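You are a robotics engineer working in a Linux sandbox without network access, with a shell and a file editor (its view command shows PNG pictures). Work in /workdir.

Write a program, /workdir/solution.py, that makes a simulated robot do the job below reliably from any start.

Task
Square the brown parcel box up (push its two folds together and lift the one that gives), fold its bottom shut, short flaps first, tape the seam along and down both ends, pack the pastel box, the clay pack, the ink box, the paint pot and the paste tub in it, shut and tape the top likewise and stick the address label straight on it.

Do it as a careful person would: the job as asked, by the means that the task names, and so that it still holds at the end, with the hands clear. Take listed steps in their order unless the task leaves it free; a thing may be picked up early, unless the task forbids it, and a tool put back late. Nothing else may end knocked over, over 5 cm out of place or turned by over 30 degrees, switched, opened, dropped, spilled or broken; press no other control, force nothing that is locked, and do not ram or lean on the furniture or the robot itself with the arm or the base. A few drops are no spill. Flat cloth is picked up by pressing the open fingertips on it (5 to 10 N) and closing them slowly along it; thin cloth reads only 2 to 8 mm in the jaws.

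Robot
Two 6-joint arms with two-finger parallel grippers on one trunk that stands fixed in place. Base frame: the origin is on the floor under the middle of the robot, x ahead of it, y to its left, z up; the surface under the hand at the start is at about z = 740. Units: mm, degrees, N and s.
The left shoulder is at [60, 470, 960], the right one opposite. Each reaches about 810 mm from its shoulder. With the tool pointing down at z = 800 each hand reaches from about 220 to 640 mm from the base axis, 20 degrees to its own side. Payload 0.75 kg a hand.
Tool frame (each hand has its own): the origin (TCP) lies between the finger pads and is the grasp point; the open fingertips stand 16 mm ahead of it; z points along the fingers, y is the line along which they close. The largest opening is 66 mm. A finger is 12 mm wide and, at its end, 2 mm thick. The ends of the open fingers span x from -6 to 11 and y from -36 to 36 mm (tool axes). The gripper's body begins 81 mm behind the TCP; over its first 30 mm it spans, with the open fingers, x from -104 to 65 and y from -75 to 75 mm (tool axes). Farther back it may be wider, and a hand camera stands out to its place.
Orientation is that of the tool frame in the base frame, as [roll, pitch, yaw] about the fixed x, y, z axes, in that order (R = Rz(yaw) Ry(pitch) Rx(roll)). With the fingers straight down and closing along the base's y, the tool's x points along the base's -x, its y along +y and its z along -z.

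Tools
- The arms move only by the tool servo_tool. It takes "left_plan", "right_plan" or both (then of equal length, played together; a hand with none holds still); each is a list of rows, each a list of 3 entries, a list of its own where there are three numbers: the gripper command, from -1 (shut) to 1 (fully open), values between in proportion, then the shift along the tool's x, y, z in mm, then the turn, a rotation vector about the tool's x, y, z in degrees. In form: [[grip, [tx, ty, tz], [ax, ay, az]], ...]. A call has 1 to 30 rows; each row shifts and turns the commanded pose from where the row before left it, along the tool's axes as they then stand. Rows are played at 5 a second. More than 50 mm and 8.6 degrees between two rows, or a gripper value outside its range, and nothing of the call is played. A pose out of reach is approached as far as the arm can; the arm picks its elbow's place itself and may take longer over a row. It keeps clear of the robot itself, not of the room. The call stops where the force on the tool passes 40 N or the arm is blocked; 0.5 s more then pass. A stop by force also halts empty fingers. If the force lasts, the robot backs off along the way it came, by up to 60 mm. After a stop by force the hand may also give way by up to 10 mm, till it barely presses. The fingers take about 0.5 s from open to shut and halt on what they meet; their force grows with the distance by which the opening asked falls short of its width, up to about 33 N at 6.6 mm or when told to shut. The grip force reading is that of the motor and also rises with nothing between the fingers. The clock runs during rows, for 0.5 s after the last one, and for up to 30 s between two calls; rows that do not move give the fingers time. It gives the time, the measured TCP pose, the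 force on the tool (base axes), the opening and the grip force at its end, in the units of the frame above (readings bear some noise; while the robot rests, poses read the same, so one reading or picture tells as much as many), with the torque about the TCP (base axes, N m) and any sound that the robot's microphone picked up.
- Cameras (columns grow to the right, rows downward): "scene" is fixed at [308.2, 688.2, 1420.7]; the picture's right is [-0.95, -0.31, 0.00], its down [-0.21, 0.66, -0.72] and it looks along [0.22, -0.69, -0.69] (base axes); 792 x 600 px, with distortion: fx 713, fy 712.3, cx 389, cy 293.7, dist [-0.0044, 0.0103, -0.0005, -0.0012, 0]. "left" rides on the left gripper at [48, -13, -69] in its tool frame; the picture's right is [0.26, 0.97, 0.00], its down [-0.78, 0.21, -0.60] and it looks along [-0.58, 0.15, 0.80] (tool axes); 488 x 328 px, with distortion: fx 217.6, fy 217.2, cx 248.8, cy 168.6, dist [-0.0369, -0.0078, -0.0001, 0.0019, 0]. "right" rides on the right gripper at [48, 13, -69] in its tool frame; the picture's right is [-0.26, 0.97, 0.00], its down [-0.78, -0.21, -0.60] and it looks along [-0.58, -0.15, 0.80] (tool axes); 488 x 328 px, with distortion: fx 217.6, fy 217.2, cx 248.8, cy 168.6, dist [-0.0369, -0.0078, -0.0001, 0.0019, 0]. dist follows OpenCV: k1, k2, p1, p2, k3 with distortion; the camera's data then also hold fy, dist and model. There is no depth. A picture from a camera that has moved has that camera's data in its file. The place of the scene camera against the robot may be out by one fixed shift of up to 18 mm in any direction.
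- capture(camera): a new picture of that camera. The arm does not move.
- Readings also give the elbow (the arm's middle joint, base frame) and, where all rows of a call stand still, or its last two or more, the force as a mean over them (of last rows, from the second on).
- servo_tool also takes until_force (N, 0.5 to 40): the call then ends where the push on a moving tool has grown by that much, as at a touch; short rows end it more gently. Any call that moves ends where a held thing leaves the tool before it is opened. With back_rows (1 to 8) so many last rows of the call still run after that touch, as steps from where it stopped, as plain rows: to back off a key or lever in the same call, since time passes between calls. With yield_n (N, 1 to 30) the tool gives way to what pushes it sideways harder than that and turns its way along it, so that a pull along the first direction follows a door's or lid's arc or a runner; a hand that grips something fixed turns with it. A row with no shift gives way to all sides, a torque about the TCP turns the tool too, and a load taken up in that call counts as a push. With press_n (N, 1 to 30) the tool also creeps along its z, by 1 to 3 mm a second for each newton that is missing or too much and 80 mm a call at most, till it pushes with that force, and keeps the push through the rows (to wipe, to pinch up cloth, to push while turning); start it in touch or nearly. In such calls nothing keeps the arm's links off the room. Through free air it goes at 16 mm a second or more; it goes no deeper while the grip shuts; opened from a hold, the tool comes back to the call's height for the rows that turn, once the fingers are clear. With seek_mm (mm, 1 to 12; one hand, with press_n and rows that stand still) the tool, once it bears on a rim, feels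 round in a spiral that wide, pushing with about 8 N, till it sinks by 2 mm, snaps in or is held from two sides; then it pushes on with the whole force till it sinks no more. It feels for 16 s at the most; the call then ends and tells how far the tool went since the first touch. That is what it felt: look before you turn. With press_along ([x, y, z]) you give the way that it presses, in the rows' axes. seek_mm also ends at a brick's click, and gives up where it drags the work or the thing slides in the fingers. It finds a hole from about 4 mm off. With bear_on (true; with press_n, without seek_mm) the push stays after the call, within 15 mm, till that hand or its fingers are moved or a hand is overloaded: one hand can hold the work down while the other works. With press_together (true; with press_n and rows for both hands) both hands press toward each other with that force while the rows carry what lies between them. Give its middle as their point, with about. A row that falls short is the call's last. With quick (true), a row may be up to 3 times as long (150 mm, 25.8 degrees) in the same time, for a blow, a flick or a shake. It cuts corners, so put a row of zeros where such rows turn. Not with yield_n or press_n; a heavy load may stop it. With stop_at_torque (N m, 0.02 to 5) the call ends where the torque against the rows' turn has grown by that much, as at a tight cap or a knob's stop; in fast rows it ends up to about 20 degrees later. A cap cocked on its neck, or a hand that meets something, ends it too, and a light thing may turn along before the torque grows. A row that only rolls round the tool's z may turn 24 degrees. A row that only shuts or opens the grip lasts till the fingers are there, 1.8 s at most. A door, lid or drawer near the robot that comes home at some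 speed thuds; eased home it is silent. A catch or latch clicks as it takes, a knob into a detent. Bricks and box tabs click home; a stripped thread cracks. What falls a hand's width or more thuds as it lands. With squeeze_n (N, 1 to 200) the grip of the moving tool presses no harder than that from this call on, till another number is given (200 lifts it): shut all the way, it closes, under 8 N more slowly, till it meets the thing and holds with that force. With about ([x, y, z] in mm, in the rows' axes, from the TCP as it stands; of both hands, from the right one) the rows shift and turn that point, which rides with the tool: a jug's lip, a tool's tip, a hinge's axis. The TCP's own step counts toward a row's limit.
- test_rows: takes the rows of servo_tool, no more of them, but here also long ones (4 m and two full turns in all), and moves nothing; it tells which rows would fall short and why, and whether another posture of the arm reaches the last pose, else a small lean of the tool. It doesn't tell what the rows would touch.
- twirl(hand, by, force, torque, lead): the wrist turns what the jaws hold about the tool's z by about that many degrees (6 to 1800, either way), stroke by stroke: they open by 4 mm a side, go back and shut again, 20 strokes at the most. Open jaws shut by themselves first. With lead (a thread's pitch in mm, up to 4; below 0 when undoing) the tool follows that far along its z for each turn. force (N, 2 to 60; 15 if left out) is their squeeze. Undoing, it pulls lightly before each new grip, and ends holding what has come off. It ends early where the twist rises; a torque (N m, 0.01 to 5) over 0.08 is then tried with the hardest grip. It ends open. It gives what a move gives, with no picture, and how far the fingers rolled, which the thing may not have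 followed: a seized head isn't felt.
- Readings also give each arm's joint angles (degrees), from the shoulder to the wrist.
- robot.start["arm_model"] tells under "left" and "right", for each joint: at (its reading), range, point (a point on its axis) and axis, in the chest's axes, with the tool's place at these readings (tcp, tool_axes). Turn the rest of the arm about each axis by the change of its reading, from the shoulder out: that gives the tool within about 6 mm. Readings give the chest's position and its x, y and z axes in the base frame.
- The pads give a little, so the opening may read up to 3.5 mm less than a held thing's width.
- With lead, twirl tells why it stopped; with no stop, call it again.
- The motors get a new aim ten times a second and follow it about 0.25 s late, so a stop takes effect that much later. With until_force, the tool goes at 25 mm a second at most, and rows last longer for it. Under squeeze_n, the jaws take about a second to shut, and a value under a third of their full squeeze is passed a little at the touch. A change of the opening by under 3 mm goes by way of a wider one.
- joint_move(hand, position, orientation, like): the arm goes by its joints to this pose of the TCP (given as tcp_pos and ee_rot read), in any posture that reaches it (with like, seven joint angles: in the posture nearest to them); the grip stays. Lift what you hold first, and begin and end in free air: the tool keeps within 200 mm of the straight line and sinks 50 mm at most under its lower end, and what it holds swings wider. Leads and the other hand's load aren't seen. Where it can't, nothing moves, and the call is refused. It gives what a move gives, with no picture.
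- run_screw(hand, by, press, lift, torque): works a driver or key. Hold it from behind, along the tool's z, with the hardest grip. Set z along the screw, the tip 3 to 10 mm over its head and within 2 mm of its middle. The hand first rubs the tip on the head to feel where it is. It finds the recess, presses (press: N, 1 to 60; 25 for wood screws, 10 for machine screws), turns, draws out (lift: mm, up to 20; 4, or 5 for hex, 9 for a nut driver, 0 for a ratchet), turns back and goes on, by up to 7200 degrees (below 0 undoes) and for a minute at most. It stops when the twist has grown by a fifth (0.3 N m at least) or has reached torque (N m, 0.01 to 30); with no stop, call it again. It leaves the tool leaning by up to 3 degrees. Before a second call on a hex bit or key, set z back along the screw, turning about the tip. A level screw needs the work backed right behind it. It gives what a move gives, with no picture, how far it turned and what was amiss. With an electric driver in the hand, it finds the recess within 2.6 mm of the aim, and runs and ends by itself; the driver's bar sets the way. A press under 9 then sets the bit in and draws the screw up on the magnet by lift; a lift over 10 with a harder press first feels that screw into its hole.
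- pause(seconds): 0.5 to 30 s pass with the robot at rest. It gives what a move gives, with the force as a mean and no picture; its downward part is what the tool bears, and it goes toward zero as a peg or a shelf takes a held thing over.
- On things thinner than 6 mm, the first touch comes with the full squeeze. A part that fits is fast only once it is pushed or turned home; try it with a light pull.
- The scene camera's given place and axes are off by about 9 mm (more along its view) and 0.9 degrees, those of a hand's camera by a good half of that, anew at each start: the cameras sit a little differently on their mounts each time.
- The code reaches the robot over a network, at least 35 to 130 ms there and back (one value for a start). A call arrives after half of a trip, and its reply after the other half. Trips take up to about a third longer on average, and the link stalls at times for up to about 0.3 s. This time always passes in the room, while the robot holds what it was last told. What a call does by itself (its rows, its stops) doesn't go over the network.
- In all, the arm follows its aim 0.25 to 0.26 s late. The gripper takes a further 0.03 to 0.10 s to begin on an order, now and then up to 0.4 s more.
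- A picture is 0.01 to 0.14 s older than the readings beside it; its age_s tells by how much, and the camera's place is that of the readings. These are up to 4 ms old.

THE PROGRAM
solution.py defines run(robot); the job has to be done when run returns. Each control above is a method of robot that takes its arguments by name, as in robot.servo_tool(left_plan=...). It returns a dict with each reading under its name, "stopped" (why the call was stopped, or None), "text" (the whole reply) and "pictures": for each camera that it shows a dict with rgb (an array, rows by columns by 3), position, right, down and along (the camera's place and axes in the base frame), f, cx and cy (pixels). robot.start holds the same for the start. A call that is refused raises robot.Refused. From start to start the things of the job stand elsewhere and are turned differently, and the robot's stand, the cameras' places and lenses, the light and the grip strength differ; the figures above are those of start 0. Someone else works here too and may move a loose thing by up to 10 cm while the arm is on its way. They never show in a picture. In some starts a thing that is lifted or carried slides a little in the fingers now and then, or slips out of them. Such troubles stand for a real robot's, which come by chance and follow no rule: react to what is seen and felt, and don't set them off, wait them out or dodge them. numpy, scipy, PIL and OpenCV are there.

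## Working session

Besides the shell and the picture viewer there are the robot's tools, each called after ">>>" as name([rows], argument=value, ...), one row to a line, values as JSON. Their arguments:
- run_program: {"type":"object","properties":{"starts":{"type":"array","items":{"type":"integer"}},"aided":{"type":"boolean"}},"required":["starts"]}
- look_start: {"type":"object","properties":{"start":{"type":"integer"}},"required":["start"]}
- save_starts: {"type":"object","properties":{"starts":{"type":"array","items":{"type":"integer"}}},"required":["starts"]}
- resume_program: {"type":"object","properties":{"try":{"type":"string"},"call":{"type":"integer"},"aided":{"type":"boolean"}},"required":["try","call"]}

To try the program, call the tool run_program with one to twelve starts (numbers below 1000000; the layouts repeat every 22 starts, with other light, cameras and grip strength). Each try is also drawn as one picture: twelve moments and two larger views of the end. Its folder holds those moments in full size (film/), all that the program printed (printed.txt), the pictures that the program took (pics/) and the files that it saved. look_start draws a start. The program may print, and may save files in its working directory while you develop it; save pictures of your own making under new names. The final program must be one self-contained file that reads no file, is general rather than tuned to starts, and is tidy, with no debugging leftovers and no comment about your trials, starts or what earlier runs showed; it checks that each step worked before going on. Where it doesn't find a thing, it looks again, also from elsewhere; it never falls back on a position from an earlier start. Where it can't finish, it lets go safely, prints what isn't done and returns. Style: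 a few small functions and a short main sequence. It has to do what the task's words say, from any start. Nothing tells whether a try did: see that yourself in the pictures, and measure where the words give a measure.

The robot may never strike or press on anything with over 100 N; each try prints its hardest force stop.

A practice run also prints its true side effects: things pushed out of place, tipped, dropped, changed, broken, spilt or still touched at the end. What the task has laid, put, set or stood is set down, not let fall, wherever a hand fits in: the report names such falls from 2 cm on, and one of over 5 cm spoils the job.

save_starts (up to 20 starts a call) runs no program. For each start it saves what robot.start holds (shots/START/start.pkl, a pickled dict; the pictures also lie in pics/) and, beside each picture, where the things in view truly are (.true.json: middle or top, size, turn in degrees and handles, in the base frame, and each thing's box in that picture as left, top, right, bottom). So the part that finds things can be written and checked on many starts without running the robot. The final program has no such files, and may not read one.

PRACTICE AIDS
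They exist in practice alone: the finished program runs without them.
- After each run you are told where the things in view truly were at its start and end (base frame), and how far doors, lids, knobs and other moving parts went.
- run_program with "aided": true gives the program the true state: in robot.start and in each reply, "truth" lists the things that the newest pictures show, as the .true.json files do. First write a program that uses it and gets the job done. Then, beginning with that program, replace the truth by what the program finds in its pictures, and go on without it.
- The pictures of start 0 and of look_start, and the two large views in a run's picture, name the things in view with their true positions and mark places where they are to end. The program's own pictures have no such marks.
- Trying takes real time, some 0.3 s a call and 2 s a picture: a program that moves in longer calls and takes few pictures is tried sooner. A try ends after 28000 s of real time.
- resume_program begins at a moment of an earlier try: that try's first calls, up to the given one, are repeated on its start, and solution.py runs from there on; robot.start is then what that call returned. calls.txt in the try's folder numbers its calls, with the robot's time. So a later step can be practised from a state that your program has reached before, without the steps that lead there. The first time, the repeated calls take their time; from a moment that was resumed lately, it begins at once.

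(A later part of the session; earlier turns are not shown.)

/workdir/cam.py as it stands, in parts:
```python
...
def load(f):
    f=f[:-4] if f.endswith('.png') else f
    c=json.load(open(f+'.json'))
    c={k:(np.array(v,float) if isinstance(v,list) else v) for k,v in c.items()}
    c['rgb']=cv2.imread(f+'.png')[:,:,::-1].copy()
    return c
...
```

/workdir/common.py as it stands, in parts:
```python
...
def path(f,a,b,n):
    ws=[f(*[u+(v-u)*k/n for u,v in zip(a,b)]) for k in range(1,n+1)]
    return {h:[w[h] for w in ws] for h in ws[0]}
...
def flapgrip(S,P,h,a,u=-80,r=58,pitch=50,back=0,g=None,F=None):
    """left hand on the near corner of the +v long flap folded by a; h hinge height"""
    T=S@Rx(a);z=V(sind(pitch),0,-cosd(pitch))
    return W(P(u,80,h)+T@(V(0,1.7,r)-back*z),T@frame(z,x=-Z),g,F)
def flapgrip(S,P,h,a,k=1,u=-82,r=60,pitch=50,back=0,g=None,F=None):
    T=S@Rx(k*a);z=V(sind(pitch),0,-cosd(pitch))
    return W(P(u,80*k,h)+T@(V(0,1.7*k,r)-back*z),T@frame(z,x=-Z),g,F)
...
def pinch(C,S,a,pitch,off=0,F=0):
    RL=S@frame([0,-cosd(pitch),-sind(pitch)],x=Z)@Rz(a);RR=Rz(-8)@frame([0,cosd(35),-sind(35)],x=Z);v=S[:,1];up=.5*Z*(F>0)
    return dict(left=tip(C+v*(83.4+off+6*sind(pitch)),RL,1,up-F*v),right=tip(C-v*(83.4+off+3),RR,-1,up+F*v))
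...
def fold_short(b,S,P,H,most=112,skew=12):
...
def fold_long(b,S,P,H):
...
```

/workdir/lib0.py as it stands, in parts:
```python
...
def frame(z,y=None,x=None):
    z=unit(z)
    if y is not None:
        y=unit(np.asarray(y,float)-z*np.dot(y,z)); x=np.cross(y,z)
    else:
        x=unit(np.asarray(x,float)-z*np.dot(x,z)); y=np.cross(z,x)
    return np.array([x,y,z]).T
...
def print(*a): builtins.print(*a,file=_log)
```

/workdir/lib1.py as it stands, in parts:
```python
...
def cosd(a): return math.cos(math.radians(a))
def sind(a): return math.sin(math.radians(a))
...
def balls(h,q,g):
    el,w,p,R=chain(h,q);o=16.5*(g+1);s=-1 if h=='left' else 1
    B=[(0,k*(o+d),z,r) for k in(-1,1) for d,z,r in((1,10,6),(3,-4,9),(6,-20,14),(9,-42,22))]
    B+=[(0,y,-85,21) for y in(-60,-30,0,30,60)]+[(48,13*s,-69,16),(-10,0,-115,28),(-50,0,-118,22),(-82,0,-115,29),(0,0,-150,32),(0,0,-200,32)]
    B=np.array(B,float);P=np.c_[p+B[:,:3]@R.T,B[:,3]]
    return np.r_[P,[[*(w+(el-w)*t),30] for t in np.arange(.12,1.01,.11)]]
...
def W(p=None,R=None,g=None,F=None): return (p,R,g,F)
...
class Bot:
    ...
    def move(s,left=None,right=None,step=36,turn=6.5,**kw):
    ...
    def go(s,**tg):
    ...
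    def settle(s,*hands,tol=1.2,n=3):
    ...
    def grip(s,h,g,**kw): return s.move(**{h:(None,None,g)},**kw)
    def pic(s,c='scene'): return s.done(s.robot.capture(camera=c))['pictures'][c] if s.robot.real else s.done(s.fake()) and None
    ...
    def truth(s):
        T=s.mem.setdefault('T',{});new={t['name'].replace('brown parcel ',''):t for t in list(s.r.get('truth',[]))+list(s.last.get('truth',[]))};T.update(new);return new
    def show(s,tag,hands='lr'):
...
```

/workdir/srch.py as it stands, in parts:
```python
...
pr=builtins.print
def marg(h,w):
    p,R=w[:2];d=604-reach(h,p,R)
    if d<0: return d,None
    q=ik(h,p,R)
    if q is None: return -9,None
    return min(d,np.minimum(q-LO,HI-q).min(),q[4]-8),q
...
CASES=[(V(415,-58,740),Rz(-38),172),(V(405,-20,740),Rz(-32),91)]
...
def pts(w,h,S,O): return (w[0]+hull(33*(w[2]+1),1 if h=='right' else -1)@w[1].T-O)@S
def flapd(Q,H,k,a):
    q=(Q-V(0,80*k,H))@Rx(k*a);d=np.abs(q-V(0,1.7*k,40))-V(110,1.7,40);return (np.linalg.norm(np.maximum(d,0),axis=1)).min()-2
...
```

```bash
cd /workdir; cat common.py; cat solution.py; cat d.sh; cat lg.sh; cat last.sh; cat mont.py; cat cam.py
```

```text
from lib1 import *
def boxframe(b,default=(425,-25,823,-90)):
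    t=b.truth().get('box inside') or b.mem['T']['box inside'] if b.robot.real else dict(top=default[:3],yaw=default[3])
    B=Rz(t['yaw']+90);O=V(*t['top'][:2],740)+B@V(40,0,0)
    return B,(lambda x,y,z:O+B@V(x,y,z))
def flapgrips(C,Q,th,splay=0,p=26,x=-98,s=12,g=None):
    out={}
    S=Q@Rx(90-th)
    for h,k in(('left',1),('right',-1)):
        T=S@Rz(-k*splay)
        out[h]=W(V(*C)+Q@V(0,k*110,0)+S@V(-42,k*1.7,s)+T@V(x+42,0,0),T@Ry(p-90)@DOWN,g)
    return out
def path(f,a,b,n):
    ws=[f(*[u+(v-u)*k/n for u,v in zip(a,b)]) for k in range(1,n+1)]
    return {h:[w[h] for w in ws] for h in ws[0]}
def ang(b,k='left wall'):
    T=b.truth()
    if k=='left wall':
        for n,f in(('left wall',0),('right wall',0),('back wall',1)):
            if 'box '+n in T: return 180-T['box '+n]['now'] if f else T['box '+n]['now']
    return T.get('box '+k,{}).get('now')
def backgrip(C,Q,th,yaw,bend,roll,x=-100,y=-45,back=0,g=None):
    """C tube centre, Q lying->world"""
    T=Q@Ry(bend);H=V(*C)+Q@V(-46,-80*cosd(th),80*sind(th)+1.7)
    z=V(cosd(yaw),sind(yaw),0)
    return W(H+T@(V(x+46,y,0)-back*z),T@frame(z,y=roll*Z),g)
def slerp(A,B,t): return A@rv(logd(A.T@B)*t)
def longgrip(C,Q,th,side,y,bend,yaw=0,roll=-1,x=-100,back=0,g=None):
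    """side +1 back flap, -1 front flap; bend outward"""
    T=Q@Ry(side*bend);H=V(*C)+Q@V(-46,-side*80*cosd(th),side*(80*sind(th)+1.7))
    z=V(cosd(yaw),sind(yaw),0)
    return W(H+T@(V(x+46,y,0)-back*z),T@frame(z,y=roll*Z),g)
def gunaxes(be=38): return np.array([[-cosd(be),0,sind(be)],[0,1,0],[-sind(be),0,-cosd(be)]]).T
def gun(p,lean,yaw=0,be=38,RO=V(192,-31,0)):
    G=gunaxes(be);Rg=Rz(yaw)@Ry(-lean)@np.array([-Z,X,-Y]).T
    return np.array(p,float)-Rg@RO,Rg@G.T
def tand(a): return math.tan(math.radians(a))
def lean(S,lu,lv,bracket):
    """tool leaning toward +u,+v by lu,lv; bracket toward heading (deg from u)"""
    return S@frame([-tand(lu),-tand(lv),-1],x=-V(cosd(bracket),sind(bracket),0))
def tip(p,R,g=None,F=None): return W(np.asarray(p,float)-16*R[:,2],R,g,F)
def standing(b,default=(420,-60,-38)):
    if not b.robot.real: S=Rz(default[2]);O=V(*default[:2],740)
    else:
        b.truth();T=b.mem['T'];c=V(*T['box']['centre']);n=V(*T['box inside']['top']);a=T['box']['yaw']
        S=Rz((a+128)%180-128);k=np.sign((c-n)@S[:,1]);th=ang(b) or 90
        O=c-k*S[:,1]*81.7-k*S[:,0]*80*cosd(th)*(1 if n[2]>c[2] else -1);O[2]=740
    b.mem['box']=(S,O,V(114,84,b.mem.get('H',252)))
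    return S,(lambda u,v,z:O+S@V(u,v,z))
def pad(p,R,out,g,F=None):
    """outer pad's tip at p; out = outward direction"""
    return W(np.asarray(p,float)-16*R[:,2]-np.sign(R[:,1]@out)*16.5*(g+1)*R[:,1],R,g,F)
def flapgrip(S,P,h,a,u=-80,r=58,pitch=50,back=0,g=None,F=None):
    """left hand on the near corner of the +v long flap folded by a; h hinge height"""
    T=S@Rx(a);z=V(sind(pitch),0,-cosd(pitch))
    return W(P(u,80,h)+T@(V(0,1.7,r)-back*z),T@frame(z,x=-Z),g,F)
def flapgrip(S,P,h,a,k=1,u=-82,r=60,pitch=50,back=0,g=None,F=None):
    T=S@Rx(k*a);z=V(sind(pitch),0,-cosd(pitch))
    return W(P(u,80*k,h)+T@(V(0,1.7*k,r)-back*z),T@frame(z,x=-Z),g,F)
def flapgrip(S,P,h,a,k=1,u=-82,r=60,pitch=50,back=0,g=None,F=None,roll=-1):
    T=S@Rx(k*a);z=V(sind(pitch),0,-cosd(pitch))
    return W(P(u,80*k,h)+T@(V(0,1.7*k,r)-back*z),T@frame(z,x=roll*Z),g,F)

def gunaxes(be=47): return np.array([[cosd(be),0,sind(be)],[0,-1,0],[sind(be),0,-cosd(be)]]).T
def gun(p,lean,yaw=0,be=47,RO=V(198,-29,10)):
    G=gunaxes(be);Rg=Rz(yaw)@Ry(-lean)@np.array([-Z,X,-Y]).T
    return np.array(p,float)-Rg@RO,Rg@G.T
def safe(f):
    def run(robot):
        try: f(robot)
        except Exception as e:
            import traceback;print('EXC',repr(e)[:200],[(x.name,x.lineno) for x in traceback.extract_tb(e.__traceback__)[1:]])
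    return run
def pinch(C,S,a,pitch,off=0,F=0):
    RL=S@frame([0,-cosd(pitch),-sind(pitch)],x=Z)@Rz(a);RR=Rz(-8)@frame([0,cosd(35),-sind(35)],x=Z);v=S[:,1];up=.5*Z*(F>0)
    return dict(left=tip(C+v*(83.4+off+6*sind(pitch)),RL,1,up-F*v),right=tip(C-v*(83.4+off+3),RR,-1,up+F*v))
def reachable(h,p,R,most=597):
    ax=unit(np.cross(Z,(SH[h]-p)*[1,1,0]))
    for a in range(0,40):
        S=rv(ax*a)@R
        if reach(h,p,S)<=most: break
    return S
def flap_point(half,H,a,r,off=0):
    """distance from the middle and height of a point on a flap's outer face"""
    return half-r*sind(a)+(3.4+off)*cosd(a),H+r*cosd(a)+(3.4+off)*sind(a)-7
def fold_short(b,S,P,H,most=112,skew=12):
    u_,v_=S[:,0],S[:,1]
    RL=lean(S,-49,-8,-12);RR=lean(S,22,-22,90)
    def short(a,r=56,off=0,F=0):
        u,z=flap_point(110,H-4,a,r,off)
        return dict(left=tip(P(-u,-skew*.7,z),RL,-1,S@V(cosd(a),.15*skew/40,-sind(a))*F),right=tip(P(u,skew*.3,z),RR,-1,S@V(-cosd(a),-.15*skew/40,-sind(a))*F))
    b.go(left=tip(P(-150,-20,H+100),RL,-1),right=tip(P(138,0,H+100),RR,-1))
    b.move(**short(0,off=18));b.show('at')
    for a,F in((0,0),(12,3.5),(35,3.5),(60,3.5),(85,3.5),(most,3.5)): b.move(**short(a,F=F),step=8);b.show(a)
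    b.move(right=[short(85,F=2)['right'],short(60)['right'],tip(P(60,-12,H+75),RR)],left=short(103,46,F=3.5)['left']);b.pic();b.show('short')
def fold_long(b,S,P,H):
    u_,v_=S[:,0],S[:,1]
    RH=lean(S,0,-3,90);RR=lean(S,30,-32,0);RL=lean(S,-35,-5,0)
    b.move(right=tip(P(16,-12,H+60),RH,1));b.settle('right');b.pic('right')
    b.move(right=[tip(P(15,-12,H+35),RH),tip(P(8,-12,H+15),RH,F=-2*Z),tip(P(4,-12,H-8),RH,F=-3*Z),tip(P(1,-12,H-28),RH,F=-5*Z)],step=8);b.pic('right');b.show('two')
    G=lambda a,**k:flapgrip(S,P,H-5,a,**k)
    b.move(left=[W(b.aim('left')[0]+S@V(-45,0,45),F=0*Z),W(b.aim('left')[0]+S@V(-90,0,70))]);b.pic('right');b.show('left out')
    b.move(left=G(0,back=70,g=.6));b.move(left=G(0));b.grip('left',-1);b.move(left=G(0,F=-5*Z));b.show('grip')
    for a in (25,55): b.move(left=G(a,F=-7*Z-v_*2),turn=4);b.show(a)
    RL=lean(S,-25,15,0);RR=lean(S,15,-35,90)
    def long(a,r=58,off=0,F=0,u=10):
        v,z=flap_point(80,H,a,r,off)
        return dict(left=pad(P(-40,v,z),RL,v_,.5,S@V(0,-cosd(a),-sind(a))*F),right=tip(P(u,-v,z),RR,-1,S@V(0,cosd(a),-sind(a))*F))
    b.move(right=[tip(P(0,-15,H+15),RH,F=0*Z),tip(P(10,-20,H+105),RH)]);b.show('right out')
    b.move(left=G(64,F=-9*Z),right=tip(P(10,-110,H+105),RR,-1));b.move(right=long(0,off=18)['right']);b.show('at')
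    for a,F in((0,0),(12,4),(35,4.5),(60,4.5),(80,4.5)): b.move(right=long(a,F=F)['right'],left=W(F=-9*Z-v_*F*cosd(a)*.7),step=8);b.show(a)
    b.move(right=long(92,F=8,u=45)['right'],step=8);b.show(92)
    b.move(left=G(55,F=0*Z));b.grip('left',-.4);b.move(left=G(50,back=70));b.show('left out')
    b.move(left=W(P(-150,60,H+120)));b.move(left=pad(P(-50,75,H+100),RL,v_,.5));b.move(left=long(30,off=15)['left']);b.show('at')
    for a,F in((35,0),(55,3),(75,4.5),(92,6)): b.move(left=long(a,F=F)['left'],step=8);b.show(a)
    b.move(left=tip(P(-40,0,H-4),lean(S,-25,0,0),F=-10*Z));b.show('across')
    b.move(right=tip(P(50,-60,H+70),RR,F=0*Z));b.pic();b.show('held');b.pic('left')
import sys,time; sys.path.insert(0,'/workdir')
from common import *
@safe
def run(robot):
    b=Bot(robot,('043_start33',87))
    S,P=standing(b,(419,-60,-38))
    fold_short(b,S,P,172)
    S,P=standing(b,(419,-60,-38));print(P(0,0,0))
    fold_long(b,S,P,172)
#!/bin/bash
cd /workdir; python3 dry.py $1 2>&1 | grep -v '^#\|^    ' | awk '!/OUT OF/ || !(n++%8)' | head -${2:-20}
#!/bin/bash
R=${1:-$(/workdir/last.sh)}
cat $R/log.txt | sed 's/ \(bb\|bt\|fb\|ft\|lb\|lt\|rb\|rt\)-\?[01]\b//g; s/ w66//g; s/ w0//g; s/ rw[0-9]*//; s/ t[0-9][0-9]* l:/ l:/' | grep -v 'stopped: touch'
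#!/bin/bash
ls -d /workdir/runs/* | sort | tail -1
import sys,cv2,numpy as np,glob,os
# mont.py out cols scale files...
out,cols,sc=sys.argv[1],int(sys.argv[2]),float(sys.argv[3])
ims=[]
for f in sys.argv[4:]:
    crop=None
    if ':' in f: f,c=f.split(':'); crop=[int(x) for x in c.split(',')]
    im=cv2.imread(f)
    if crop: im=im[crop[1]:crop[3],crop[0]:crop[2]]
    im=cv2.resize(im,None,fx=sc,fy=sc,interpolation=cv2.INTER_CUBIC if sc>1 else cv2.INTER_AREA)
    cv2.putText(im,os.path.basename(f)[:-4],(4,14),0,0.5,(0,255,255),1)
    ims.append(im)
H=max(i.shape[0] for i in ims);W=max(i.shape[1] for i in ims)
rows=-(-len(ims)//cols)
M=np.zeros((rows*H,cols*W,3),np.uint8)
for k,i in enumerate(ims): M[k//cols*H:k//cols*H+i.shape[0],k%cols*W:k%cols*W+i.shape[1]]=i
cv2.imwrite(out,M)
import numpy as np, cv2, json
def load(f):
    f=f[:-4] if f.endswith('.png') else f
    c=json.load(open(f+'.json'))
    c={k:(np.array(v,float) if isinstance(v,list) else v) for k,v in c.items()}
    c['rgb']=cv2.imread(f+'.png')[:,:,::-1].copy()
    return c
def axes(c): return np.array([c['right'],c['down'],c['along']],float)
def proj(c,P):
    q=(np.asarray(P,float)-c['position'])@axes(c).T
    z=np.maximum(q[...,2],1e-3)
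    x,y=q[...,0]/z,q[...,1]/z
    k1,k2,p1,p2,k3=c['dist'];r2=np.minimum(x*x+y*y,3.0);d=1+k1*r2+k2*r2*r2+k3*r2**3
    return np.stack([c['f']*(x*d+2*p1*x*y+p2*(r2+2*x*x))+c['cx'],c['fy']*(y*d+p1*(r2+2*y*y)+2*p2*x*y)+c['cy']],-1)
def ray(c,uv):
    uv=np.asarray(uv,float)
    K=np.array([[c['f'],0,c['cx']],[0,c['fy'],c['cy']],[0,0,1]])
    n=cv2.undistortPoints(uv.reshape(-1,1,2),K,np.array(c['dist'],float)).reshape(-1,2)
    d=np.c_[n,np.ones(len(n))]@axes(c)
    return (d/np.linalg.norm(d,axis=1,keepdims=True)).reshape(uv.shape[:-1]+(3,))
def onz(c,uv,z):
    d=ray(c,uv); return c['position']+d*((z-c['position'][2])/d[...,2:])
def top(c,z,x0,x1,y0,y1,s=2,grid=50):
    # rows: x decreasing, cols: y decreasing
    X,Y=np.meshgrid(np.arange(x1,x0,-1/s),np.arange(y1,y0,-1/s),indexing='ij')
    uv=proj(c,np.stack([X,Y,np.full_like(X,z)],-1)).astype(np.float32)
    im=cv2.remap(c['rgb'][:,:,::-1],uv[...,0],uv[...,1],cv2.INTER_CUBIC).copy()
    if grid:
        ov=im.copy()
        for x in range(int(np.ceil(x0/grid)*grid),int(x1),grid):
            r=int((x1-x)*s);cv2.line(ov,(0,r),(im.shape[1],r),(255,255,0),1);cv2.putText(im,str(x),(0,r-2),0,.4,(0,255,255));cv2.putText(ov,str(x),(0,r-2),0,.4,(0,255,255))
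        for y in range(int(np.ceil(y0/grid)*grid),int(y1),grid):
            r=int((y1-y)*s);cv2.line(ov,(r,0),(r,im.shape[0]),(255,255,0),1);cv2.putText(im,str(y),(r+2,10),0,.4,(0,255,255));cv2.putText(ov,str(y),(r+2,10),0,.4,(0,255,255))
        im=cv2.addWeighted(im,.7,ov,.3,0)
    return im
```

```bash
cd /workdir; for r in 036 037 038 040 043; do echo "=== $r"; cat runs/${r}_start33/solution.py | tail -n +3; done
```

```text
=== 036
def boxframe(b):
    t=b.truth().get('box inside') or b.mem['T']['box inside'] if b.robot.real else dict(top=[425,-25,823],yaw=-90)
    B=Rz(t['yaw']+90);O=V(*t['top'][:2],740)+B@V(40,0,0)
    return B,(lambda x,y,z:O+B@V(x,y,z))
def run(robot):
    b=Bot(robot);b.pic()
    la,ra,h=19,24,2.5
    B,P=boxframe(b);x=-8
    RL=B@Rx(-la)@Rz(-90)@DOWN;tl=RL@V(6,0,16)
    RR=B@Rx(ra)@Rz(90)@DOWN;tr=RR@V(6,0,16)
    b.move(left=W(P(x,134,130)-tl,RL,-1),right=W(P(x,-294,130)-tr,RR,-1))
    b.move(left=W(P(x,126,20)-tl,RL),right=W(P(x,-294,20)-tr,RR));b.settle('left','right')
    b.move(left=W(P(x,126,-8)-tl),right=W(P(x,-294,-4)-tr),step=4)
    dl=b.pose('left')[0][2]+tl[2]-740;dr=b.pose('right')[0][2]+tr[2]-740;print('---',la,ra,h,round(dl,1),round(dr,1));b.show('down')
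    b.move(right=W(P(x,-293,dr+h+2)-tr))
    b.move(right=W(P(x,-275,dr+h)-tr),step=3);b.settle('right');b.show('touch')
    b.move(right=W(F=B@V(0,7,-1)),left=W(F=B@V(0,-6,-3)));b.show('sq')
    for a,F in((6,11),(11,10),(18,6),(28,3),(40,1.5),(52,1),(62,1)):
        b.move(right=W(P(x,-115-160*cosd(a),dr+h+160*(sind(a)-sind(2)))-tr,F=B@V(0,F,0)),left=W(F=B@V(0,1-F,-F/2)),step=6);b.show(f'up{a}')
    b.pic()
    b.move(right=W(P(x,-135-160*cosd(45),160*sind(45))-tr,F=V(0,0,0)),left=W(F=V(0,0,0)),step=12);b.show('back')
    b.move(right=W(P(x,-300,120)-tr),step=12);b.show('back')
    b.move(right=W(P(x,-300,220)-tr),left=W(P(x,170,150)-tl));b.show('rel');b.pause(3);b.show('rest');b.pic()
=== 037
def run(robot):
    b=Bot(robot,('036_start33',26))
    B,P=boxframe(b);x=-8
    RL=B@Rz(-22)@Ry(-48)@DOWN;tl=RL@V(6,0,16)
    RR=B@Rx(24)@Rz(90)@DOWN;tr=RR@V(-6,0,16)
    b.move(left=W(P(-150,-30,130)-tl,RL),right=W(P(x,-290,60)-tr,RR))
    b.move(left=W(P(-140,-50,30)-tl),right=W(P(x,-282,20)-tr));b.settle('left','right')
    b.move(left=[W(P(-114,-60,12)-tl),W(P(-112,-60,-6)-tl,F=V(0,0,-3))],step=6);b.show('pin');b.pic('left')
    def fold(a):
        if a<=80: return P(x,-112-160*cosd(a)-3,3+160*sind(a)-20)-tr
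        return P(x,-110-140*cosd(a)-3.4*sind(a),3.4+140*sind(a)-3.4*cosd(a))-tr
    b.move(right=W(fold(13),F=B@V(0,4,0)),step=6);b.show('touch')
    for a,F in((25,3),(40,2),(60,1.5),(80,1),(100,1),(112,1)):
        b.move(right=W(fold(a),F=B@V(0,F,0)),step=10);b.show(f'up{a}')
    for a in (118,124):
        b.move(right=W(fold(60),F=V(0,0,0)),step=15);b.show('back')
        b.move(right=[W(fold(90)),W(fold(a),F=B@V(0,1,0))],step=15);b.show(f'up{a}')
    b.move(right=[W(fold(95),F=V(0,0,0)),W(fold(60))],step=15);b.show('back');b.pause(5);b.show('wait')
    b.move(right=W(P(x,-260,220)-tr),left=[W(P(-116,-60,15)-tl,F=V(0,0,0)),W(P(-160,-40,60)-tl)],step=20);b.show('rel');b.pic('left');b.pic()
=== 038
def run(robot):
    b=Bot(robot,('037_start33',48))
    B,P=boxframe(b,(437,-19,823,-88));th=58.5
    C=P(0,-80*cosd(th),3.4+80*sind(th))
    g=lambda C,Q,bend=20,**k:backgrip(C,Q,th,10,bend,-1,y=0,**k)
    b.move(right=W(P(-130,-260,240)),left=W(P(-160,60,200)))
    w=g(C,B,back=55,g=1)
    b.go(right=W(w[0]+V(0,0,50),w[1],1),left=W(V(330,250,930),frame([.6,-1,-.5],y=[1,1,0]),1))
    b.move(right=W(w[0]-V(0,0,20)));b.move(right=W(g(C,B)[0]-V(0,0,18)),step=12);b.show('in');b.pic('right')
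    b.move(right=g(C,B),step=5);b.grip('right',-1);b.pic('left');b.show('grip')
    Q1=np.array([-Z,X,-Y]).T
    b.move(right=g(C+V(-10,0,50),B));b.show('lift')
    for t,c in((.33,(460,-60,925)),(.66,(440,-60,930)),(1,(430,-50,900))):
        b.move(right=[g(c,slerp(B,Q1,t))],turn=4);b.show(f'{t}');print(b.truth().get('box'))
    b.pic('left');b.pic()
    b.move(right=g((430,-50,863),Q1,bend=5),step=5);b.show('down');print(b.truth().get('box'))
    b.grip('right',.6);b.show('open');b.move(right=g((430,-50,863),Q1,bend=5,back=70));b.pic('left');b.show('out');print(b.truth().get('box'))
=== 040
def run(robot):
    b=Bot(robot,('038_start33',63))
    Q=np.array([-Z,X,-Y]).T;C=V(412,-44,866)
    L=lambda C,th,bend=8,**k:longgrip(C,Q,th,-1,-80,bend,**k)
    R=lambda C,th,bend=8,**k:longgrip(C,Q,th,1,-2,bend,yaw=10,**k)
    b.move(right=R(C-V(0,0,6),70))
    w=L(C,70,0);l=L(C,70,8)
    b.go(left=W(w[0]+V(0,0,70),l[1],.6));b.settle('left');b.pic('left')
    b.move(left=W(w[0]-V(0,0,4)),step=12);b.show('in');b.grip('left',-1);b.show('grip')
    C=V(400,-20,890)
    b.move(left=L(C,70),right=R(C,70));b.show('up');last=70
    for top in (135,148,160,170):
        b.move(**path(lambda t:dict(left=L(C,t),right=R(C,t)),[last],[top],6),step=15);b.pic();b.show(f'sh{top}')
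        b.move(**path(lambda t:dict(left=L(C,t),right=R(C,t)),[top],[90],6),step=15);b.show('90');last=90
        b.grip('left',.6);b.show('open');b.pause(3);b.show('rest');b.pause(20);b.show('rest')
        if top<165: b.grip('left',-1)
    D=C-V(0,0,30)
    b.move(left=L(D,90,back=70),right=R(D,90));b.grip('right',.6);b.move(right=R(D,90,back=70));b.pause(20);b.pic();b.show('end')
=== 043
def run(robot):
    b=Bot(robot,('040_start33',81))
    Q=np.array([-Z,X,-Y]).T;C=V(400,-20,890)
    L=lambda C,Q,bend=8,**k:longgrip(C,Q,90,-1,-80,bend,**k)
    R=lambda C,Q,bend=8,**k:longgrip(C,Q,90,1,-2,bend,yaw=10,**k)
    b.move(left=[L(C,Q,back=70),W(V(320,200,1050))])
    Q=Rz(-38)@Q;C=V(412,-55,885)
    b.move(right=R(C,Q),turn=4);b.move(right=R(C-V(0,0,28),Q),step=8);b.grip('right',.6);b.move(right=R(C,Q,back=60));b.pic();b.show('down')
    S,P=standing(b);print(P(0,0,0),S[:,0]*100)
    RL=lean(S,-30,-8,90);RR=lean(S,28,-24,90)
    def short(a,r=58,off=0,F=0):
        u=110-r*sind(a)+(3.4+off)*cosd(a);z=168+r*cosd(a)+(3.4+off)*sind(a)-5
        return dict(left=tip(P(-u,0,z),RL,-1,S@V(cosd(a),0,-sind(a))*F),right=tip(P(u,0,z),RR,-1,S@V(-cosd(a),0,-sind(a))*F))
    b.go(left=tip(P(-150,0,290),RL,-1),right=tip(P(145,0,265),RR,-1))
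    b.move(**short(0,off=20));b.show('at')
    b.move(**short(0,off=0),step=8);b.show(0)
    for a in (10,20,35,50,70,90,110):
        b.move(**short(a,F=4),step=8);b.show(a)
    for a,r in ((125,52),(140,48),(155,45),(170,45)):
        b.move(**short(a,r,F=4),step=8);b.show(a)
    b.pic()
    b.move(**path(short,[170,45],[50,58],6));b.pause(2);b.pic();b.show('short')
```

```bash
cd /workdir; for r in 055 059 060 061 062; do echo "=== $r"; cat runs/${r}_start33/solution.py | tail -n +3; done; cat dry.py
```

```text
=== 055
def run(robot):
    b=Bot(robot,('049_start33',152));b.mem['H']=176
    S,P=standing(b,(415,-58,-38));u_=S[:,0];v_=S[:,1];psi=math.degrees(math.atan2(u_[1],u_[0]))
    def tg(tag):
        b.show(tag);t=b.truth().get('red tape gun');O=P(0,0,0);p,R=b.pose('right')
        if t: print('    gun in tool',(V(*t['centre'])-p)@R,t['yaw'],t['tilt'],t['size'],'rot',logd(R@b.aim('right')[1].T)@S)
    RG=gunaxes(5).T
    b.go(right=W(V(440,-397,850),RG));b.settle('right');b.pic('right')
    b.move(right=W(V(450,-397,764),RG),step=12);b.settle('right');b.grip('right',-1);b.pic();tg('grip')
    for a in (15,30,45,60,70):
        b.move(right=W(V(450+120*(1-cosd(a)),-397,764+200*sind(a))),step=15);b.pic();tg(a)
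    b.move(right=W(V(450,-397,1020)));b.pic();tg('lift')
    b.move(right=W(V(450,-397,1020),gunaxes(25).T));b.pic();tg('tilt')
    G=gunaxes(58);A=b.A['right'];A.at=G@V(192,-31,0);A.load=(2.5,G@V(90,10,0))
    g=lambda u,z,l,F=None:W(*gun(P(u,0,z),l,psi),None,F)
    b.go(right=W(*gun(P(190,-60,200),-8,psi)));b.move(right=g(130,210,0));b.pic();b.pic('left');tg('near')
=== 059
@safe
def run(robot):
    b=Bot(robot,('055_start33',179));b.mem['H']=176
    S,P=standing(b,(415,-58,-38));u_=S[:,0];v_=S[:,1];psi=math.degrees(math.atan2(u_[1],u_[0]))
    G=gunaxes();A=b.A['right'];A.at=G@V(198,-29,10);A.load=(2.2,G@V(90,10,0))
    def tg(tag):
        b.show(tag,'r');t=b.truth().get('red tape gun');O=P(0,0,0);p,R=b.pose('right')
        if t: print('    roller read',(p+R@A.at-O)@S,'tilt',t['tilt'],'T',b.r['right_wrist_torque'])
    g=lambda u,z,l,F=None,v=8:W(*gun(P(u,v,z),l,psi),None,F)
    b.move(right=g(150,190,-5));b.move(right=g(150,120,-10))
    b.move(right=g(126,120,-10),step=6)
    b.move(right=g(125,120,-10,-4.5*u_),left=W(F=-12*Z+2*u_))
    b.move(right=[g(125,160,-10),g(124,185,-10,-1*u_),g(120,190,-10,0*Z),g(103,190,-10)],step=5);tg('over');b.move(right=[g(103,176,-10),g(103,176,-10,-12*Z),g(70,176,-5)],step=5);tg('12')
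    b.move(right=[g(70,176,-5,-9*Z),g(40,176,0)],step=5);b.pic('left');tg('9')
    RL=lean(S,-10,40,-100)
    b.move(left=W(P(-60,0,230),F=0*Z))
    b.move(left=tip(P(-30,50,215),RL,0));b.move(left=tip(P(-30,48,168),RL,F=-10*Z),step=10)
    b.move(right=[g(40,176,0,-12*Z),g(-30,176,0)],step=6);tg('mid');b.move(right=g(-98,176,0),step=6);b.pic();tg('end')
    b.move(right=[g(-98,176,0,0*Z),g(-104,186,0),g(-112,184,50)],step=5,turn=4);tg('turned')
    b.move(right=[g(-130,172,52,v=0),g(-130,145,56,v=0)],step=5);tg('round')
    b.move(right=g(-125,145,56,4.5*u_,0),left=W(F=-10*Z-2*u_));tg('wall')
    b.move(right=g(-125,110,56,v=0),step=4);tg('down')
    for l in (50,44,38,32):
        r=b.move(right=g(-125,109,l,3*u_,0),turn=3)
        if 'snap' in r['text']: break
    tg(l)
    b.move(right=g(-140,105,l,0*Z),left=W(F=-10*Z),step=6);b.move(right=g(-150,110,10),left=[W(F=0*Z),W(P(-30,110,230))]);b.move(right=g(-150,200,0,v=-40),left=W(V(330,280,1000)));b.pic()
    b.move(right=g(0,215,0,v=-150));b.pic();tg('free')
    b.go(left=W(P(-230,20,220),lean(S,-45,0,0),1));b.pic('left')
=== 060
def pinch(C,S,a,pitch,off=0,F=0):
    RL=S@frame([0,-cosd(pitch),-sind(pitch)],x=Z)@Rz(a);RR=S@frame([0,cosd(30),-sind(30)],x=-Z);v=S[:,1];up=.5*Z*(F>0)
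    return dict(left=tip(C+v*(83.4+off+6*sind(pitch)),RL,1,up-F*v),right=tip(C-v*(83.4+off+3),RR,-1,up+F*v))
@safe
def run(robot):
    b=Bot(robot,('059_start33',206));b.mem['H']=176
    A=b.A['right']
    def tg(tag):
        b.show(tag,'r');t=b.truth().get('red tape gun')
        if t: print('    gun',t['centre'],t['yaw'],t['tilt'])
    b.move(left=W(V(300,200,1020)))
    b.move(right=W(V(450,-397,1020),gunaxes(47).T));b.move(right=W(V(450,-397,900),gunaxes(30).T));b.pic();tg('over')
    b.move(right=W(V(450,-397,830)));b.pic();tg('830')
    A.load=(0,0*Z);A.at=0*Z
    b.move(right=W(V(450,-397,767)),step=8);b.pic();tg('767')
    b.grip('right',1);b.move(right=W(V(420,-397,830)));b.move(right=W(V(400,-397,900)));b.pic();tg('free')
    S,P=standing(b,(428,-73,-38));print(P(0,0,0))
    C=P(-35,0,100)
    b.go(**pinch(C+V(-10,0,90),S,0,40,off=30))
    b.move(**pinch(C,S,0,40,off=15));b.settle('left','right');b.show('at')
    b.move(**pinch(C,S,0,40,off=0),step=5);b.move(**pinch(C,S,0,40,F=8));b.pic();b.show('pinch')
    D=V(425,-25,740+165)
    b.move(**pinch(C+55*Z,S,0,40,F=8),step=15);b.pic();b.show('lift')
    S2=Rz(-28)
    b.move(**pinch(D,S2,0,0,F=8),step=15,turn=4);b.pic();b.show('level')
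    for a in range(45,181,45):
        b.move(**path(lambda a:pinch(D,S2,a,0,F=8),[a-45],[a],6),turn=7.6);b.pic();b.show(a)
    b.move(**pinch(D-40*Z,S2,180,35,F=8),step=15,turn=4);b.show('pitch')
    b.move(**pinch(D-96*Z,S2,180,35,F=8),step=8);b.pic();b.show('down')
    b.move(**pinch(D-96*Z,S2,180,35,off=25),step=8);b.move(**pinch(D+30*Z,S2,180,35,off=60));b.pic();b.show('free');print(b.truth().get('box'))
=== 061
def pinch(C,S,a,pitch,off=0,F=0):
    RL=S@frame([0,-cosd(pitch),-sind(pitch)],x=Z)@Rz(a);RR=Rz(-8)@frame([0,cosd(35),-sind(35)],x=Z);v=S[:,1];up=.5*Z*(F>0)
    return dict(left=tip(C+v*(83.4+off+6*sind(pitch)),RL,1,up-F*v),right=tip(C-v*(83.4+off+3),RR,-1,up+F*v))
@safe
def run(robot):
    b=Bot(robot,('060_start33',218));b.mem['H']=176
    A=b.A['right']
    def tg(tag):
        b.show(tag,'r');t=b.truth().get('red tape gun')
        if t: print('    gun',t['centre'],t['yaw'],t['tilt'])
    b.pic()
    S,P=standing(b,(428,-73,-38));print(P(0,0,0))
    C=P(-35,0,100)
    b.go(right=W(V(370,-250,1000),frame([0,.5,-1],x=Y),-1))
    b.go(**pinch(C+V(-10,0,90),S,0,40,off=30))
    b.move(**pinch(C,S,0,40,off=15));b.settle('left','right');b.show('at')
    b.move(**pinch(C,S,0,40,off=0),step=5);b.move(**pinch(C,S,0,40,F=8));b.pic();b.show('pinch')
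    D=V(425,-25,740+165)
    b.move(**pinch(C+55*Z,S,0,40,F=8),step=15);b.pic();b.show('lift')
    S2=Rz(-28)
    b.move(**pinch(D,S2,0,0,F=8),step=15,turn=4);b.pic();b.show('level')
    for a in range(45,181,45):
        b.move(**path(lambda a:pinch(D,S2,a,0,F=8),[a-45],[a],6),turn=7.6);b.pic();b.show(a)
    b.move(**pinch(D-40*Z,S2,180,35,F=8),step=15,turn=4);b.show('pitch')
    b.move(**pinch(D-96*Z,S2,180,35,F=8),step=8);b.pic();b.show('down')
    b.move(**pinch(D-96*Z,S2,180,35,off=25),step=8);b.move(**pinch(D+30*Z,S2,180,35,off=60));b.pic();b.show('free');print(b.truth().get('box'))
=== 062
R0=np.diag([1.,-1,-1])
GOODS={'pastel box':(100,52,22,12,180,(48,-20,126,27,-3)),'clay pack':(85,40,28,14,180,(-56,-28,47,31,4)),'ink box':(42,42,55,16,90,(-3,-49,90,20,0)),'paint pot':(40,40,46,16,15,(-33,46,-87,26,-3)),'paste tub':(46,46,36,14,15,(28,53,-105,30,0))}
@safe
def run(robot):
    b=Bot(robot,('061_start33',246));b.mem['H']=172
    S=Rz(-32);C=V(398.7,-9.3,740+60);S2=Rz(-25);D=V(382,26,800)
    b.move(**pinch(C+35*S[:,0],S,180,40,off=15));b.move(**pinch(C+35*S[:,0],S,180,40),step=5);b.move(**pinch(C+35*S[:,0],S,180,40,F=5))
    b.move(**pinch(D+35*S2[:,0]-8*Z,S2,180,40,F=5),step=10);b.move(**pinch(D+35*S2[:,0]-8*Z,S2,180,40,off=25),step=8);b.move(**pinch(D+160*Z,S2,180,40,off=50));b.pic();b.show('shifted')
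    b.go(right=W(V(300,-330,1000),DOWN));b.go(left=W(V(330,330,1000),DOWN))
    if not b.robot.real: b.mem['T']['box'].update(centre=list(D+81.7*S2[:,1]),yaw=-25)
    T=b.mem['T']
    for name,(l,w,h,depth,sym,(u,v,a,p,r)) in GOODS.items():
        b.pic();b.truth()
        t=T['box'];S=Rz(t['yaw']);O=V(*t['centre'][:2],740)-81.7*S[:,1];print('box',O,t['yaw'],t['tilt'])
        Rp=S@Rz(a)@Rx(r)@Ry(p)@R0;q1=ik('left',O+S@V(u,v,100),Rp)
        t=T[name];top=V(*t['centre'])+h/2*Z;C=[]
        for k in range(0,360,sym):
            R=Rz(t['yaw']+k)@Ry(p)@R0;g=top-depth*Z-14*R[:,2];q=ik('left',g+200*Z,R)
            if q is None or reach('left',g+200*Z,R)>595: continue
            cam=g+R@V(52,-13,-60);d=min([max(np.hypot(*(V(*T[n]['centre'])-cam)[:2])-45,cam[2]-T[n]['centre'][2]-GOODS[n][2]/2) for n in GOODS if n!=name])
            C.append((abs(q[5]-q1[5])/30-min(d,20)+100*(abs(q[5])>165)+100*(q[4]<15),k,R,g,d,q))
        _,k,R,g,d,q=min(C,key=lambda c:c[0]);print(name,k,d,q,q1)
        b.go(left=W(g+200*Z,R,1));b.move(left=W(g+90*Z));b.settle('left');b.pic('left');b.move(left=W(g),step=15);b.settle('left');b.grip('left',-1);b.show('grip','l')
        b.move(left=W(g+200*Z));b.pic();b.truth();pp,RR=b.pose('left');print('   in hand',(V(*T[name]['centre'])-pp)@RR,(top-h/2*Z-g)@R,T[name]['tilt'])
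        at=lambda f,z:O+S@V(u*f,v*f,15+z+h-depth)-14*Rp[:,2]
        b.move(left=W(g+225*Z));b.go(left=W(at(.6,180),reachable('left',at(.6,180),Rp)));b.settle('left');b.pic('left')
        b.move(left=[W(at(.6,130),reachable('left',at(.6,130),Rp)),W(at(.8,90),Rp),W(at(.9,50))],step=15);b.show('in','l');b.move(left=W(at(1,0)),step=8);b.settle('left',n=1);b.pic();b.pic('left');b.show('low','l');print('   ',(V(*T[name]['centre'])-O)@S-h/2*Z,T[name]['tilt'])
        b.grip('left',min(1,(w+12)/33-1));b.move(left=[W(at(.97,30)),W(at(.9,50)),W(at(.75,90)),W(at(.6,130),reachable('left',at(.6,130),Rp)),W(at(.6,175),reachable('left',at(.6,175),Rp))],step=15);b.pic('left');b.show('out','l');print('   ',(V(*T[name]['centre'])-O)@S-h/2*Z,T[name]['tilt'])
    b.go(left=W(V(330,330,1000),DOWN));b.pic();b.show('end')
import sys,importlib;sys.path.insert(0,'/workdir')
import lib1,solution
solution.run(lib1.Dry(int(sys.argv[1]) if len(sys.argv)>1 else 33))
```

View /workdir/start0/pics/000_scene.png

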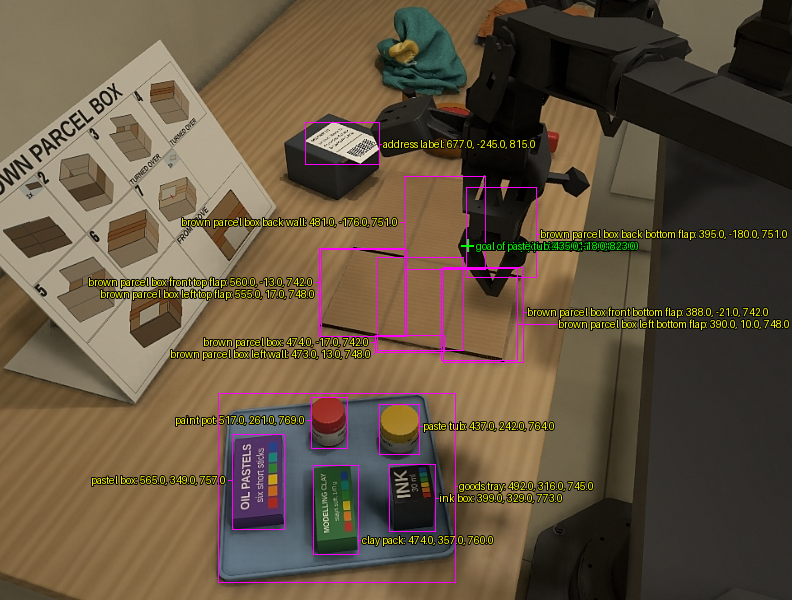

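```bash
cd /workdir; python3 - <<'E'
import json,glob
for n in range(0,23):
    T={}
    for f in glob.glob(f'shots/{n}/pics/*.true.json'):
        d=json.load(open(f))
        for t in (d if isinstance(d,list) else d.get('things',d.get('truth',[]))): T[t['name']]=t
    g=T.get('red tape gun');l=T.get('address label');bx=T.get('brown parcel box');tr=T.get('goods tray')
    f=lambda t:t and ([int(x) for x in t['centre']],round(t['yaw']))
    print(n,'gun',f(g),g and g.get('handles'),'lab',f(l),'box',f(bx),'tray',f(tr))
print(l);print(g)
E
cat srch.py
```

```text
0 gun None None lab ([677, -245, 815], -107) box ([474, -17, 742], -87) tray ([492, 316, 745], -66)
1 gun None None lab ([705, -191, 815], -78) box ([467, 56, 742], -96) tray None
2 gun None None lab ([679, -230, 815], -90) box ([465, -75, 742], -90) tray None
3 gun None None lab ([617, -337, 815], -100) box ([399, -77, 742], -96) tray ([418, 286, 745], 79)
4 gun None None lab ([715, -209, 815], -94) box ([496, -61, 742], -79) tray None
5 gun None None lab ([682, -229, 815], -84) box ([470, -33, 742], -109) tray ([471, 345, 745], -46)
6 gun None None lab ([679, -230, 815], -90) box ([465, -75, 742], -90) tray ([441, 330, 745], 63)
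7 gun None None lab ([721, -197, 815], -86) box ([480, -32, 742], -86) tray ([587, 270, 745], -121)
8 gun None None lab ([692, -167, 815], -68) box ([492, 20, 742], -81) tray None
9 gun None None lab ([691, -213, 815], -101) box ([412, -66, 742], -73) tray ([543, 312, 745], -116)
10 gun None None lab ([679, -230, 815], -90) box ([430, -58, 742], -95) tray ([462, 274, 745], -106)
11 gun None None lab ([679, -180, 815], -90) box ([465, -25, 742], -90) tray ([550, 335, 745], 19)
12 gun None None lab ([682, -255, 815], -83) box None tray None
13 gun None None lab ([679, -180, 815], -90) box ([465, -25, 742], -90) tray ([520, 290, 745], 123)
14 gun None None lab ([679, -130, 815], -90) box ([465, 25, 742], -90) tray ([592, 300, 745], 114)
15 gun None None lab ([684, -272, 815], -108) box None tray None
16 gun None None lab ([679, -180, 815], -90) box ([465, -25, 742], -90) tray ([405, 301, 745], 172)
17 gun None None lab ([623, -315, 815], -120) box None tray ([437, 284, 745], -80)
18 gun None None lab ([694, -255, 815], -102) box ([451, -59, 742], -93) tray ([552, 282, 745], -120)
19 gun None None lab ([679, -230, 815], -90) box ([502, -69, 742], -89) tray ([521, 322, 745], 121)
20 gun None None lab ([687, -177, 815], -62) box ([456, 25, 742], -101) tray ([432, 307, 745], 18)
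21 gun None None lab ([688, -206, 815], -88) box None tray ([521, 331, 745], 53)
22 gun None None lab ([677, -245, 815], -107) box ([474, -17, 742], -87) tray ([492, 316, 745], -66)
{'name': 'address label', 'centre': [677.0, -245.0, 815.0], 'size': [76.0, 114.0, 0.0], 'yaw': -107.0, 'tilt': 0, 'foot_top_z': [814.0, 816.0]}
None
from common import *
import builtins,itertools
pr=builtins.print
def marg(h,w):
    p,R=w[:2];d=604-reach(h,p,R)
    if d<0: return d,None
    q=ik(h,p,R)
    if q is None: return -9,None
    return min(d,np.minimum(q-LO,HI-q).min(),q[4]-8),q
def slab(B,S,O,lo,hi):
    q=(B[:,:3]-O)@S;return (np.linalg.norm(np.maximum(np.maximum(np.array(lo)-q,q-np.array(hi)),0),axis=1)-B[:,3]).min()
def both(l,r):
    a,qa=marg('left',l);c,qc=marg('right',r)
    if qa is None or qc is None: return min(a,c),-99,None,None
    A=balls('left',qa,l[2]);C=balls('right',qc,r[2]);return min(a,c),gap(A,C),A,C
CASES=[(V(415,-58,740),Rz(-38),172),(V(405,-20,740),Rz(-32),91)]
def hull(w,s=1):
    P=[]
    def box(x,y,z,n=(3,3,2)): P.extend(itertools.product(np.linspace(*x,n[0]),np.linspace(*y,n[1]),np.linspace(*z,n[2])))
    for t in (.3,.5,.7,.85,1):
        for k in(-1,1): P.extend((x,k*(w/2+e),16-58*t) for x in(-6-16*t,6+24*t) for e in(0,2+19*t))
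    box((-20,20),(-76,76),(-98,-72),(2,13,2));box((20,59),(13*s-11,13*s+11),(-80,-58),(4,2,2));box((20,65),(13*s-11,13*s+11),(-111,-80),(3,2,2));box((-104,-35),(-22,22),(-135,-100),(8,3,2))
    P.extend((32*cosd(a),32*sind(a),z) for a in range(0,360,45) for z in range(-220,-99,12))
    return np.array(P,float)
def pts(w,h,S,O): return (w[0]+hull(33*(w[2]+1),1 if h=='right' else -1)@w[1].T-O)@S
def flapd(Q,H,k,a):
    q=(Q-V(0,80*k,H))@Rx(k*a);d=np.abs(q-V(0,1.7*k,40))-V(110,1.7,40);return (np.linalg.norm(np.maximum(d,0),axis=1)).min()-2
def bodyd(Q,H):
    d=np.abs(Q-V(0,0,H/2-8))-V(113,83,H/2);return np.linalg.norm(np.maximum(d,0),axis=1).min()
```

```bash
cd /workdir; cat > t9.py <<'E'
from srch import *
for pitch,u,r in ((50,-82,60),(62,-88,55),(70,-90,55),(70,-88,60),(78,-90,60)):
  for O,S,H in CASES:
    P=lambda u,v,z:O+S@V(u,v,z);o=[]
    for a,back,g in ((0,70,.6),(0,0,-1),(30,0,-1),(55,0,-1),(64,0,-1),(55,70,-.4)):
        w=flapgrip(S,P,H-5,a,u=u,r=r,pitch=pitch,back=back,g=g);m,q=marg('left',w);Q=pts(w,'left',S,O)
        B=balls('left',q,g);st=B[B[:,0]-B[:,3]<175]
        o.append(f'm{m:.0f}'+(f' f{min(flapd(Q,H,-1,x) for x in range(0,75,5)):.0f}' if a>50 else '')+f' z{Q[:,2].min():.0f}'+(f' st{(st[:,2]-st[:,3]).min():.0f}' if len(st) else ''))
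    pr(pitch,u,r,H,'|'.join(o),q)
E
python3 t9.py
```

```text
50 -82 60 172 m16 z263 st1138|m10 z218 st1146|m36 z201 st1075|m38 f-2 z158 st985|m34 f-2 z140 st959|m43 f18 z184 st987 [ 82.2  26.5  95.6 -76.7  69.5  55.8]
50 -82 60 91 m15 z182 st1028|m11 z137 st1082|m39 z120 st958|m31 f-2 z77 st904|m26 f-2 z59 st864|m35 f18 z103 st849 [ 84.5  34.7 100.1 -76.3  72.9  70.4]
62 -88 55 172 m12 z230 st1079|m11 z197 st1109|m32 z182 st1029|m42 f3 z147 st962|m38 f5 z131 st942|m48 f34 z166 st967 [ 81.6  21.5 111.5 -93.8  62.8  72.5]
62 -88 55 91 m28 z149 st976|m23 z116 st1002|m41 z101 st924|m33 f3 z66 st867|m28 f5 z50 st851|m38 f34 z85 st831 [ 85.1  32.3 114.2 -92.3  69.6  86.8]
70 -90 55 172 m22 z210 st1022|m21 z186 st1093|m34 z173 st1010|m43 f6 z141 st947|m40 f9 z127 st931|m50 f42 z155 st951 [  80.2   20.   119.6 -107.2   61.4   84.2]
70 -90 55 91 m15 z129 st924|m13 z105 st951|m41 z92 st902|m32 f6 z60 st856|m29 f9 z46 st842|m38 f42 z74 st819 [  84.5   32.4  121.5 -103.9   70.7   97.5]
70 -88 60 172 m22 z215 st1027|m20 z191 st1097|m34 z177 st1014|m43 f3 z144 st950|m40 f5 z129 st933|m50 f39 z158 st954 [  80.5   20.1  118.6 -106.5   61.3   83.2]
70 -88 60 91 m17 z134 st929|m14 z110 st984|m41 z96 st906|m33 f3 z63 st859|m29 f5 z48 st844|m38 f39 z77 st822 [  84.7   32.3  120.5 -103.4   70.6   96.4]
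78 -90 60 172 m18 z195 st991|m16 z180 st1055|m39 z167 st993|m43 f8 z138 st935|m41 f8 z125 st921|m50 f46 z146 st937 [  78.1   19.9  125.5 -121.    62.6   95.1]
78 -90 60 91 m8 z114 st900|m8 z99 st896|m39 z86 st883|m32 f8 z57 st854|m29 f8 z44 st836|m36 f46 z65 st810 [  83.2   33.7  126.7 -115.4   74.1  106.6]
```

```bash
cd /workdir; cat >> common.py <<'E'
def flapgrip(S,P,h,a,k=1,u=-91,r=54,pitch=68,back=0,g=None,F=None,roll=-1):
    T=S@Rx(k*a);z=V(sind(pitch),0,-cosd(pitch))
    return W(P(u,80*k,h)+T@(V(0,1.7*k,r)-back*z),T@frame(z,x=roll*Z),g,F)
def upright(b,default):
    if not b.robot.real: S=Rz(default[2]);O=V(*default[:2],740)
    else:
        b.truth();t=b.mem['T']['box'];S=Rz(t['yaw']);O=V(*t['centre'][:2],740)-81.7*S[:,1]
    b.mem['box']=(S,O,V(114,84,b.mem.get('H',172)))
    return S,(lambda u,v,z:O+S@V(u,v,z))
def shift(b,S,P,x,y,psi,F=6):
    C=P(0,0,55);S2=Rz(psi);D=V(x,y,795)
    b.go(**pinch(C+V(0,0,130),S,180,40,off=50))
    b.move(**pinch(C,S,180,40,off=15));b.move(**pinch(C,S,180,40),step=5);b.move(**pinch(C,S,180,40,F=F))
    b.move(**pinch(D,S2,180,40,F=F),step=10);b.settle('left','right',n=1);b.move(**pinch(D,S2,180,40,off=25),step=8);b.move(**pinch(D+160*Z,S2,180,40,off=50));b.pic();b.show('shifted')
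E
cat > solution.py <<'E'
import sys,time; sys.path.insert(0,'/workdir')
from common import *
@safe
def run(robot):
    b=Bot(robot,('062_start33',390));b.mem['H']=172
    S,P=upright(b,(380,27,-23));print(P(0,0,0))
    b.go(right=W(V(370,-250,1000),frame([0,.5,-1],x=Y),-1))
    shift(b,S,P,405,-20,-32)
    S,P=upright(b,(405,-20,-32));print(P(0,0,0))
    fold_short(b,S,P,91,most=106)
    S,P=upright(b,(405,-20,-32));print(P(0,0,0))
    fold_long(b,S,P,91)
E
./d.sh 33
```

```text
[380.  27. 740.]
[405. -20. 740.]
  WARN #400 box left [ 68  54  41  30  21  15  11   8   4  -1  -6 -11 -14 -14 -14 -13 -11  -9  -9  -9  -6  -6  -1   5  13  21  30  41]
[405. -20. 740.]
  WARN #423 {'left stand': (-1, 6)}
  WARN #425 {'left stand': (-1, 0)}
  WARN #426 {'left stand': (-1, 0)}
  WARN #427 {'left stand': (-1, 0)}
  WARN #428 {'left stand': (-1, 0)}
  WARN #429 {'left stand': (-1, 0)}
  WARN #431 {'left stand': (-1, 0)}
  WARN #433 {'left stand': (-13, 2)}
  WARN #434 {'left stand': (-13, 0)}
```

```bash
cd /workdir; python3 - <<'E'
s=open('common.py').read()
s=s.replace("b.move(left=G(55,F=0*Z));b.grip('left',-.4);b.move(left=G(50,back=70));b.show('left out')","b.move(left=G(52,F=0*Z));b.grip('left',-.5);b.move(left=G(42,back=50));b.show('left out')")
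s=s.replace("b.move(**pinch(D+160*Z,S2,180,40,off=50));b.pic();b.show('shifted')","b.move(**pinch(D+190*Z,S2,180,40,off=50));b.pic();b.show('shifted')")
s=s.replace("for a in (25,55): b.move(left=G(a,F=-7*Z-v_*2),turn=4);b.show(a)","for a in (25,58): b.move(left=G(a,F=-7*Z-v_*2),turn=4);b.show(a)")
s=s.replace("b.move(left=G(64,F=-9*Z),right","b.move(left=G(62,F=-9*Z),right")
open('common.py','w').write(s)
E
./d.sh 33
```

```text
[380.  27. 740.]
[405. -20. 740.]
  WARN #400 box left [90 74 60 46 34 24 15  7  3  0 -2 -6 -9 -9 -9 -9 -9 -8 -6 -6 -6 -4  1  7 14 22 31 41]
[405. -20. 740.]
```

```bash
cd /workdir; sed -i 's/b.go(left=tip(P(-150,-20,H+100),RL,-1),right=tip(P(138,0,H+100),RR,-1))/b.go(left=tip(P(-160,-10,H+135),RL,-1),right=tip(P(138,0,H+110),RR,-1))/' common.py; ./d.sh 33
```

```text
[380.  27. 740.]
[405. -20. 740.]
  WARN #400 box left [90 75 61 48 37 28 20 13  8  5  3  1  1  2  4  6 10 14 18 24 30 37 44 52 61 71]
[405. -20. 740.]
```

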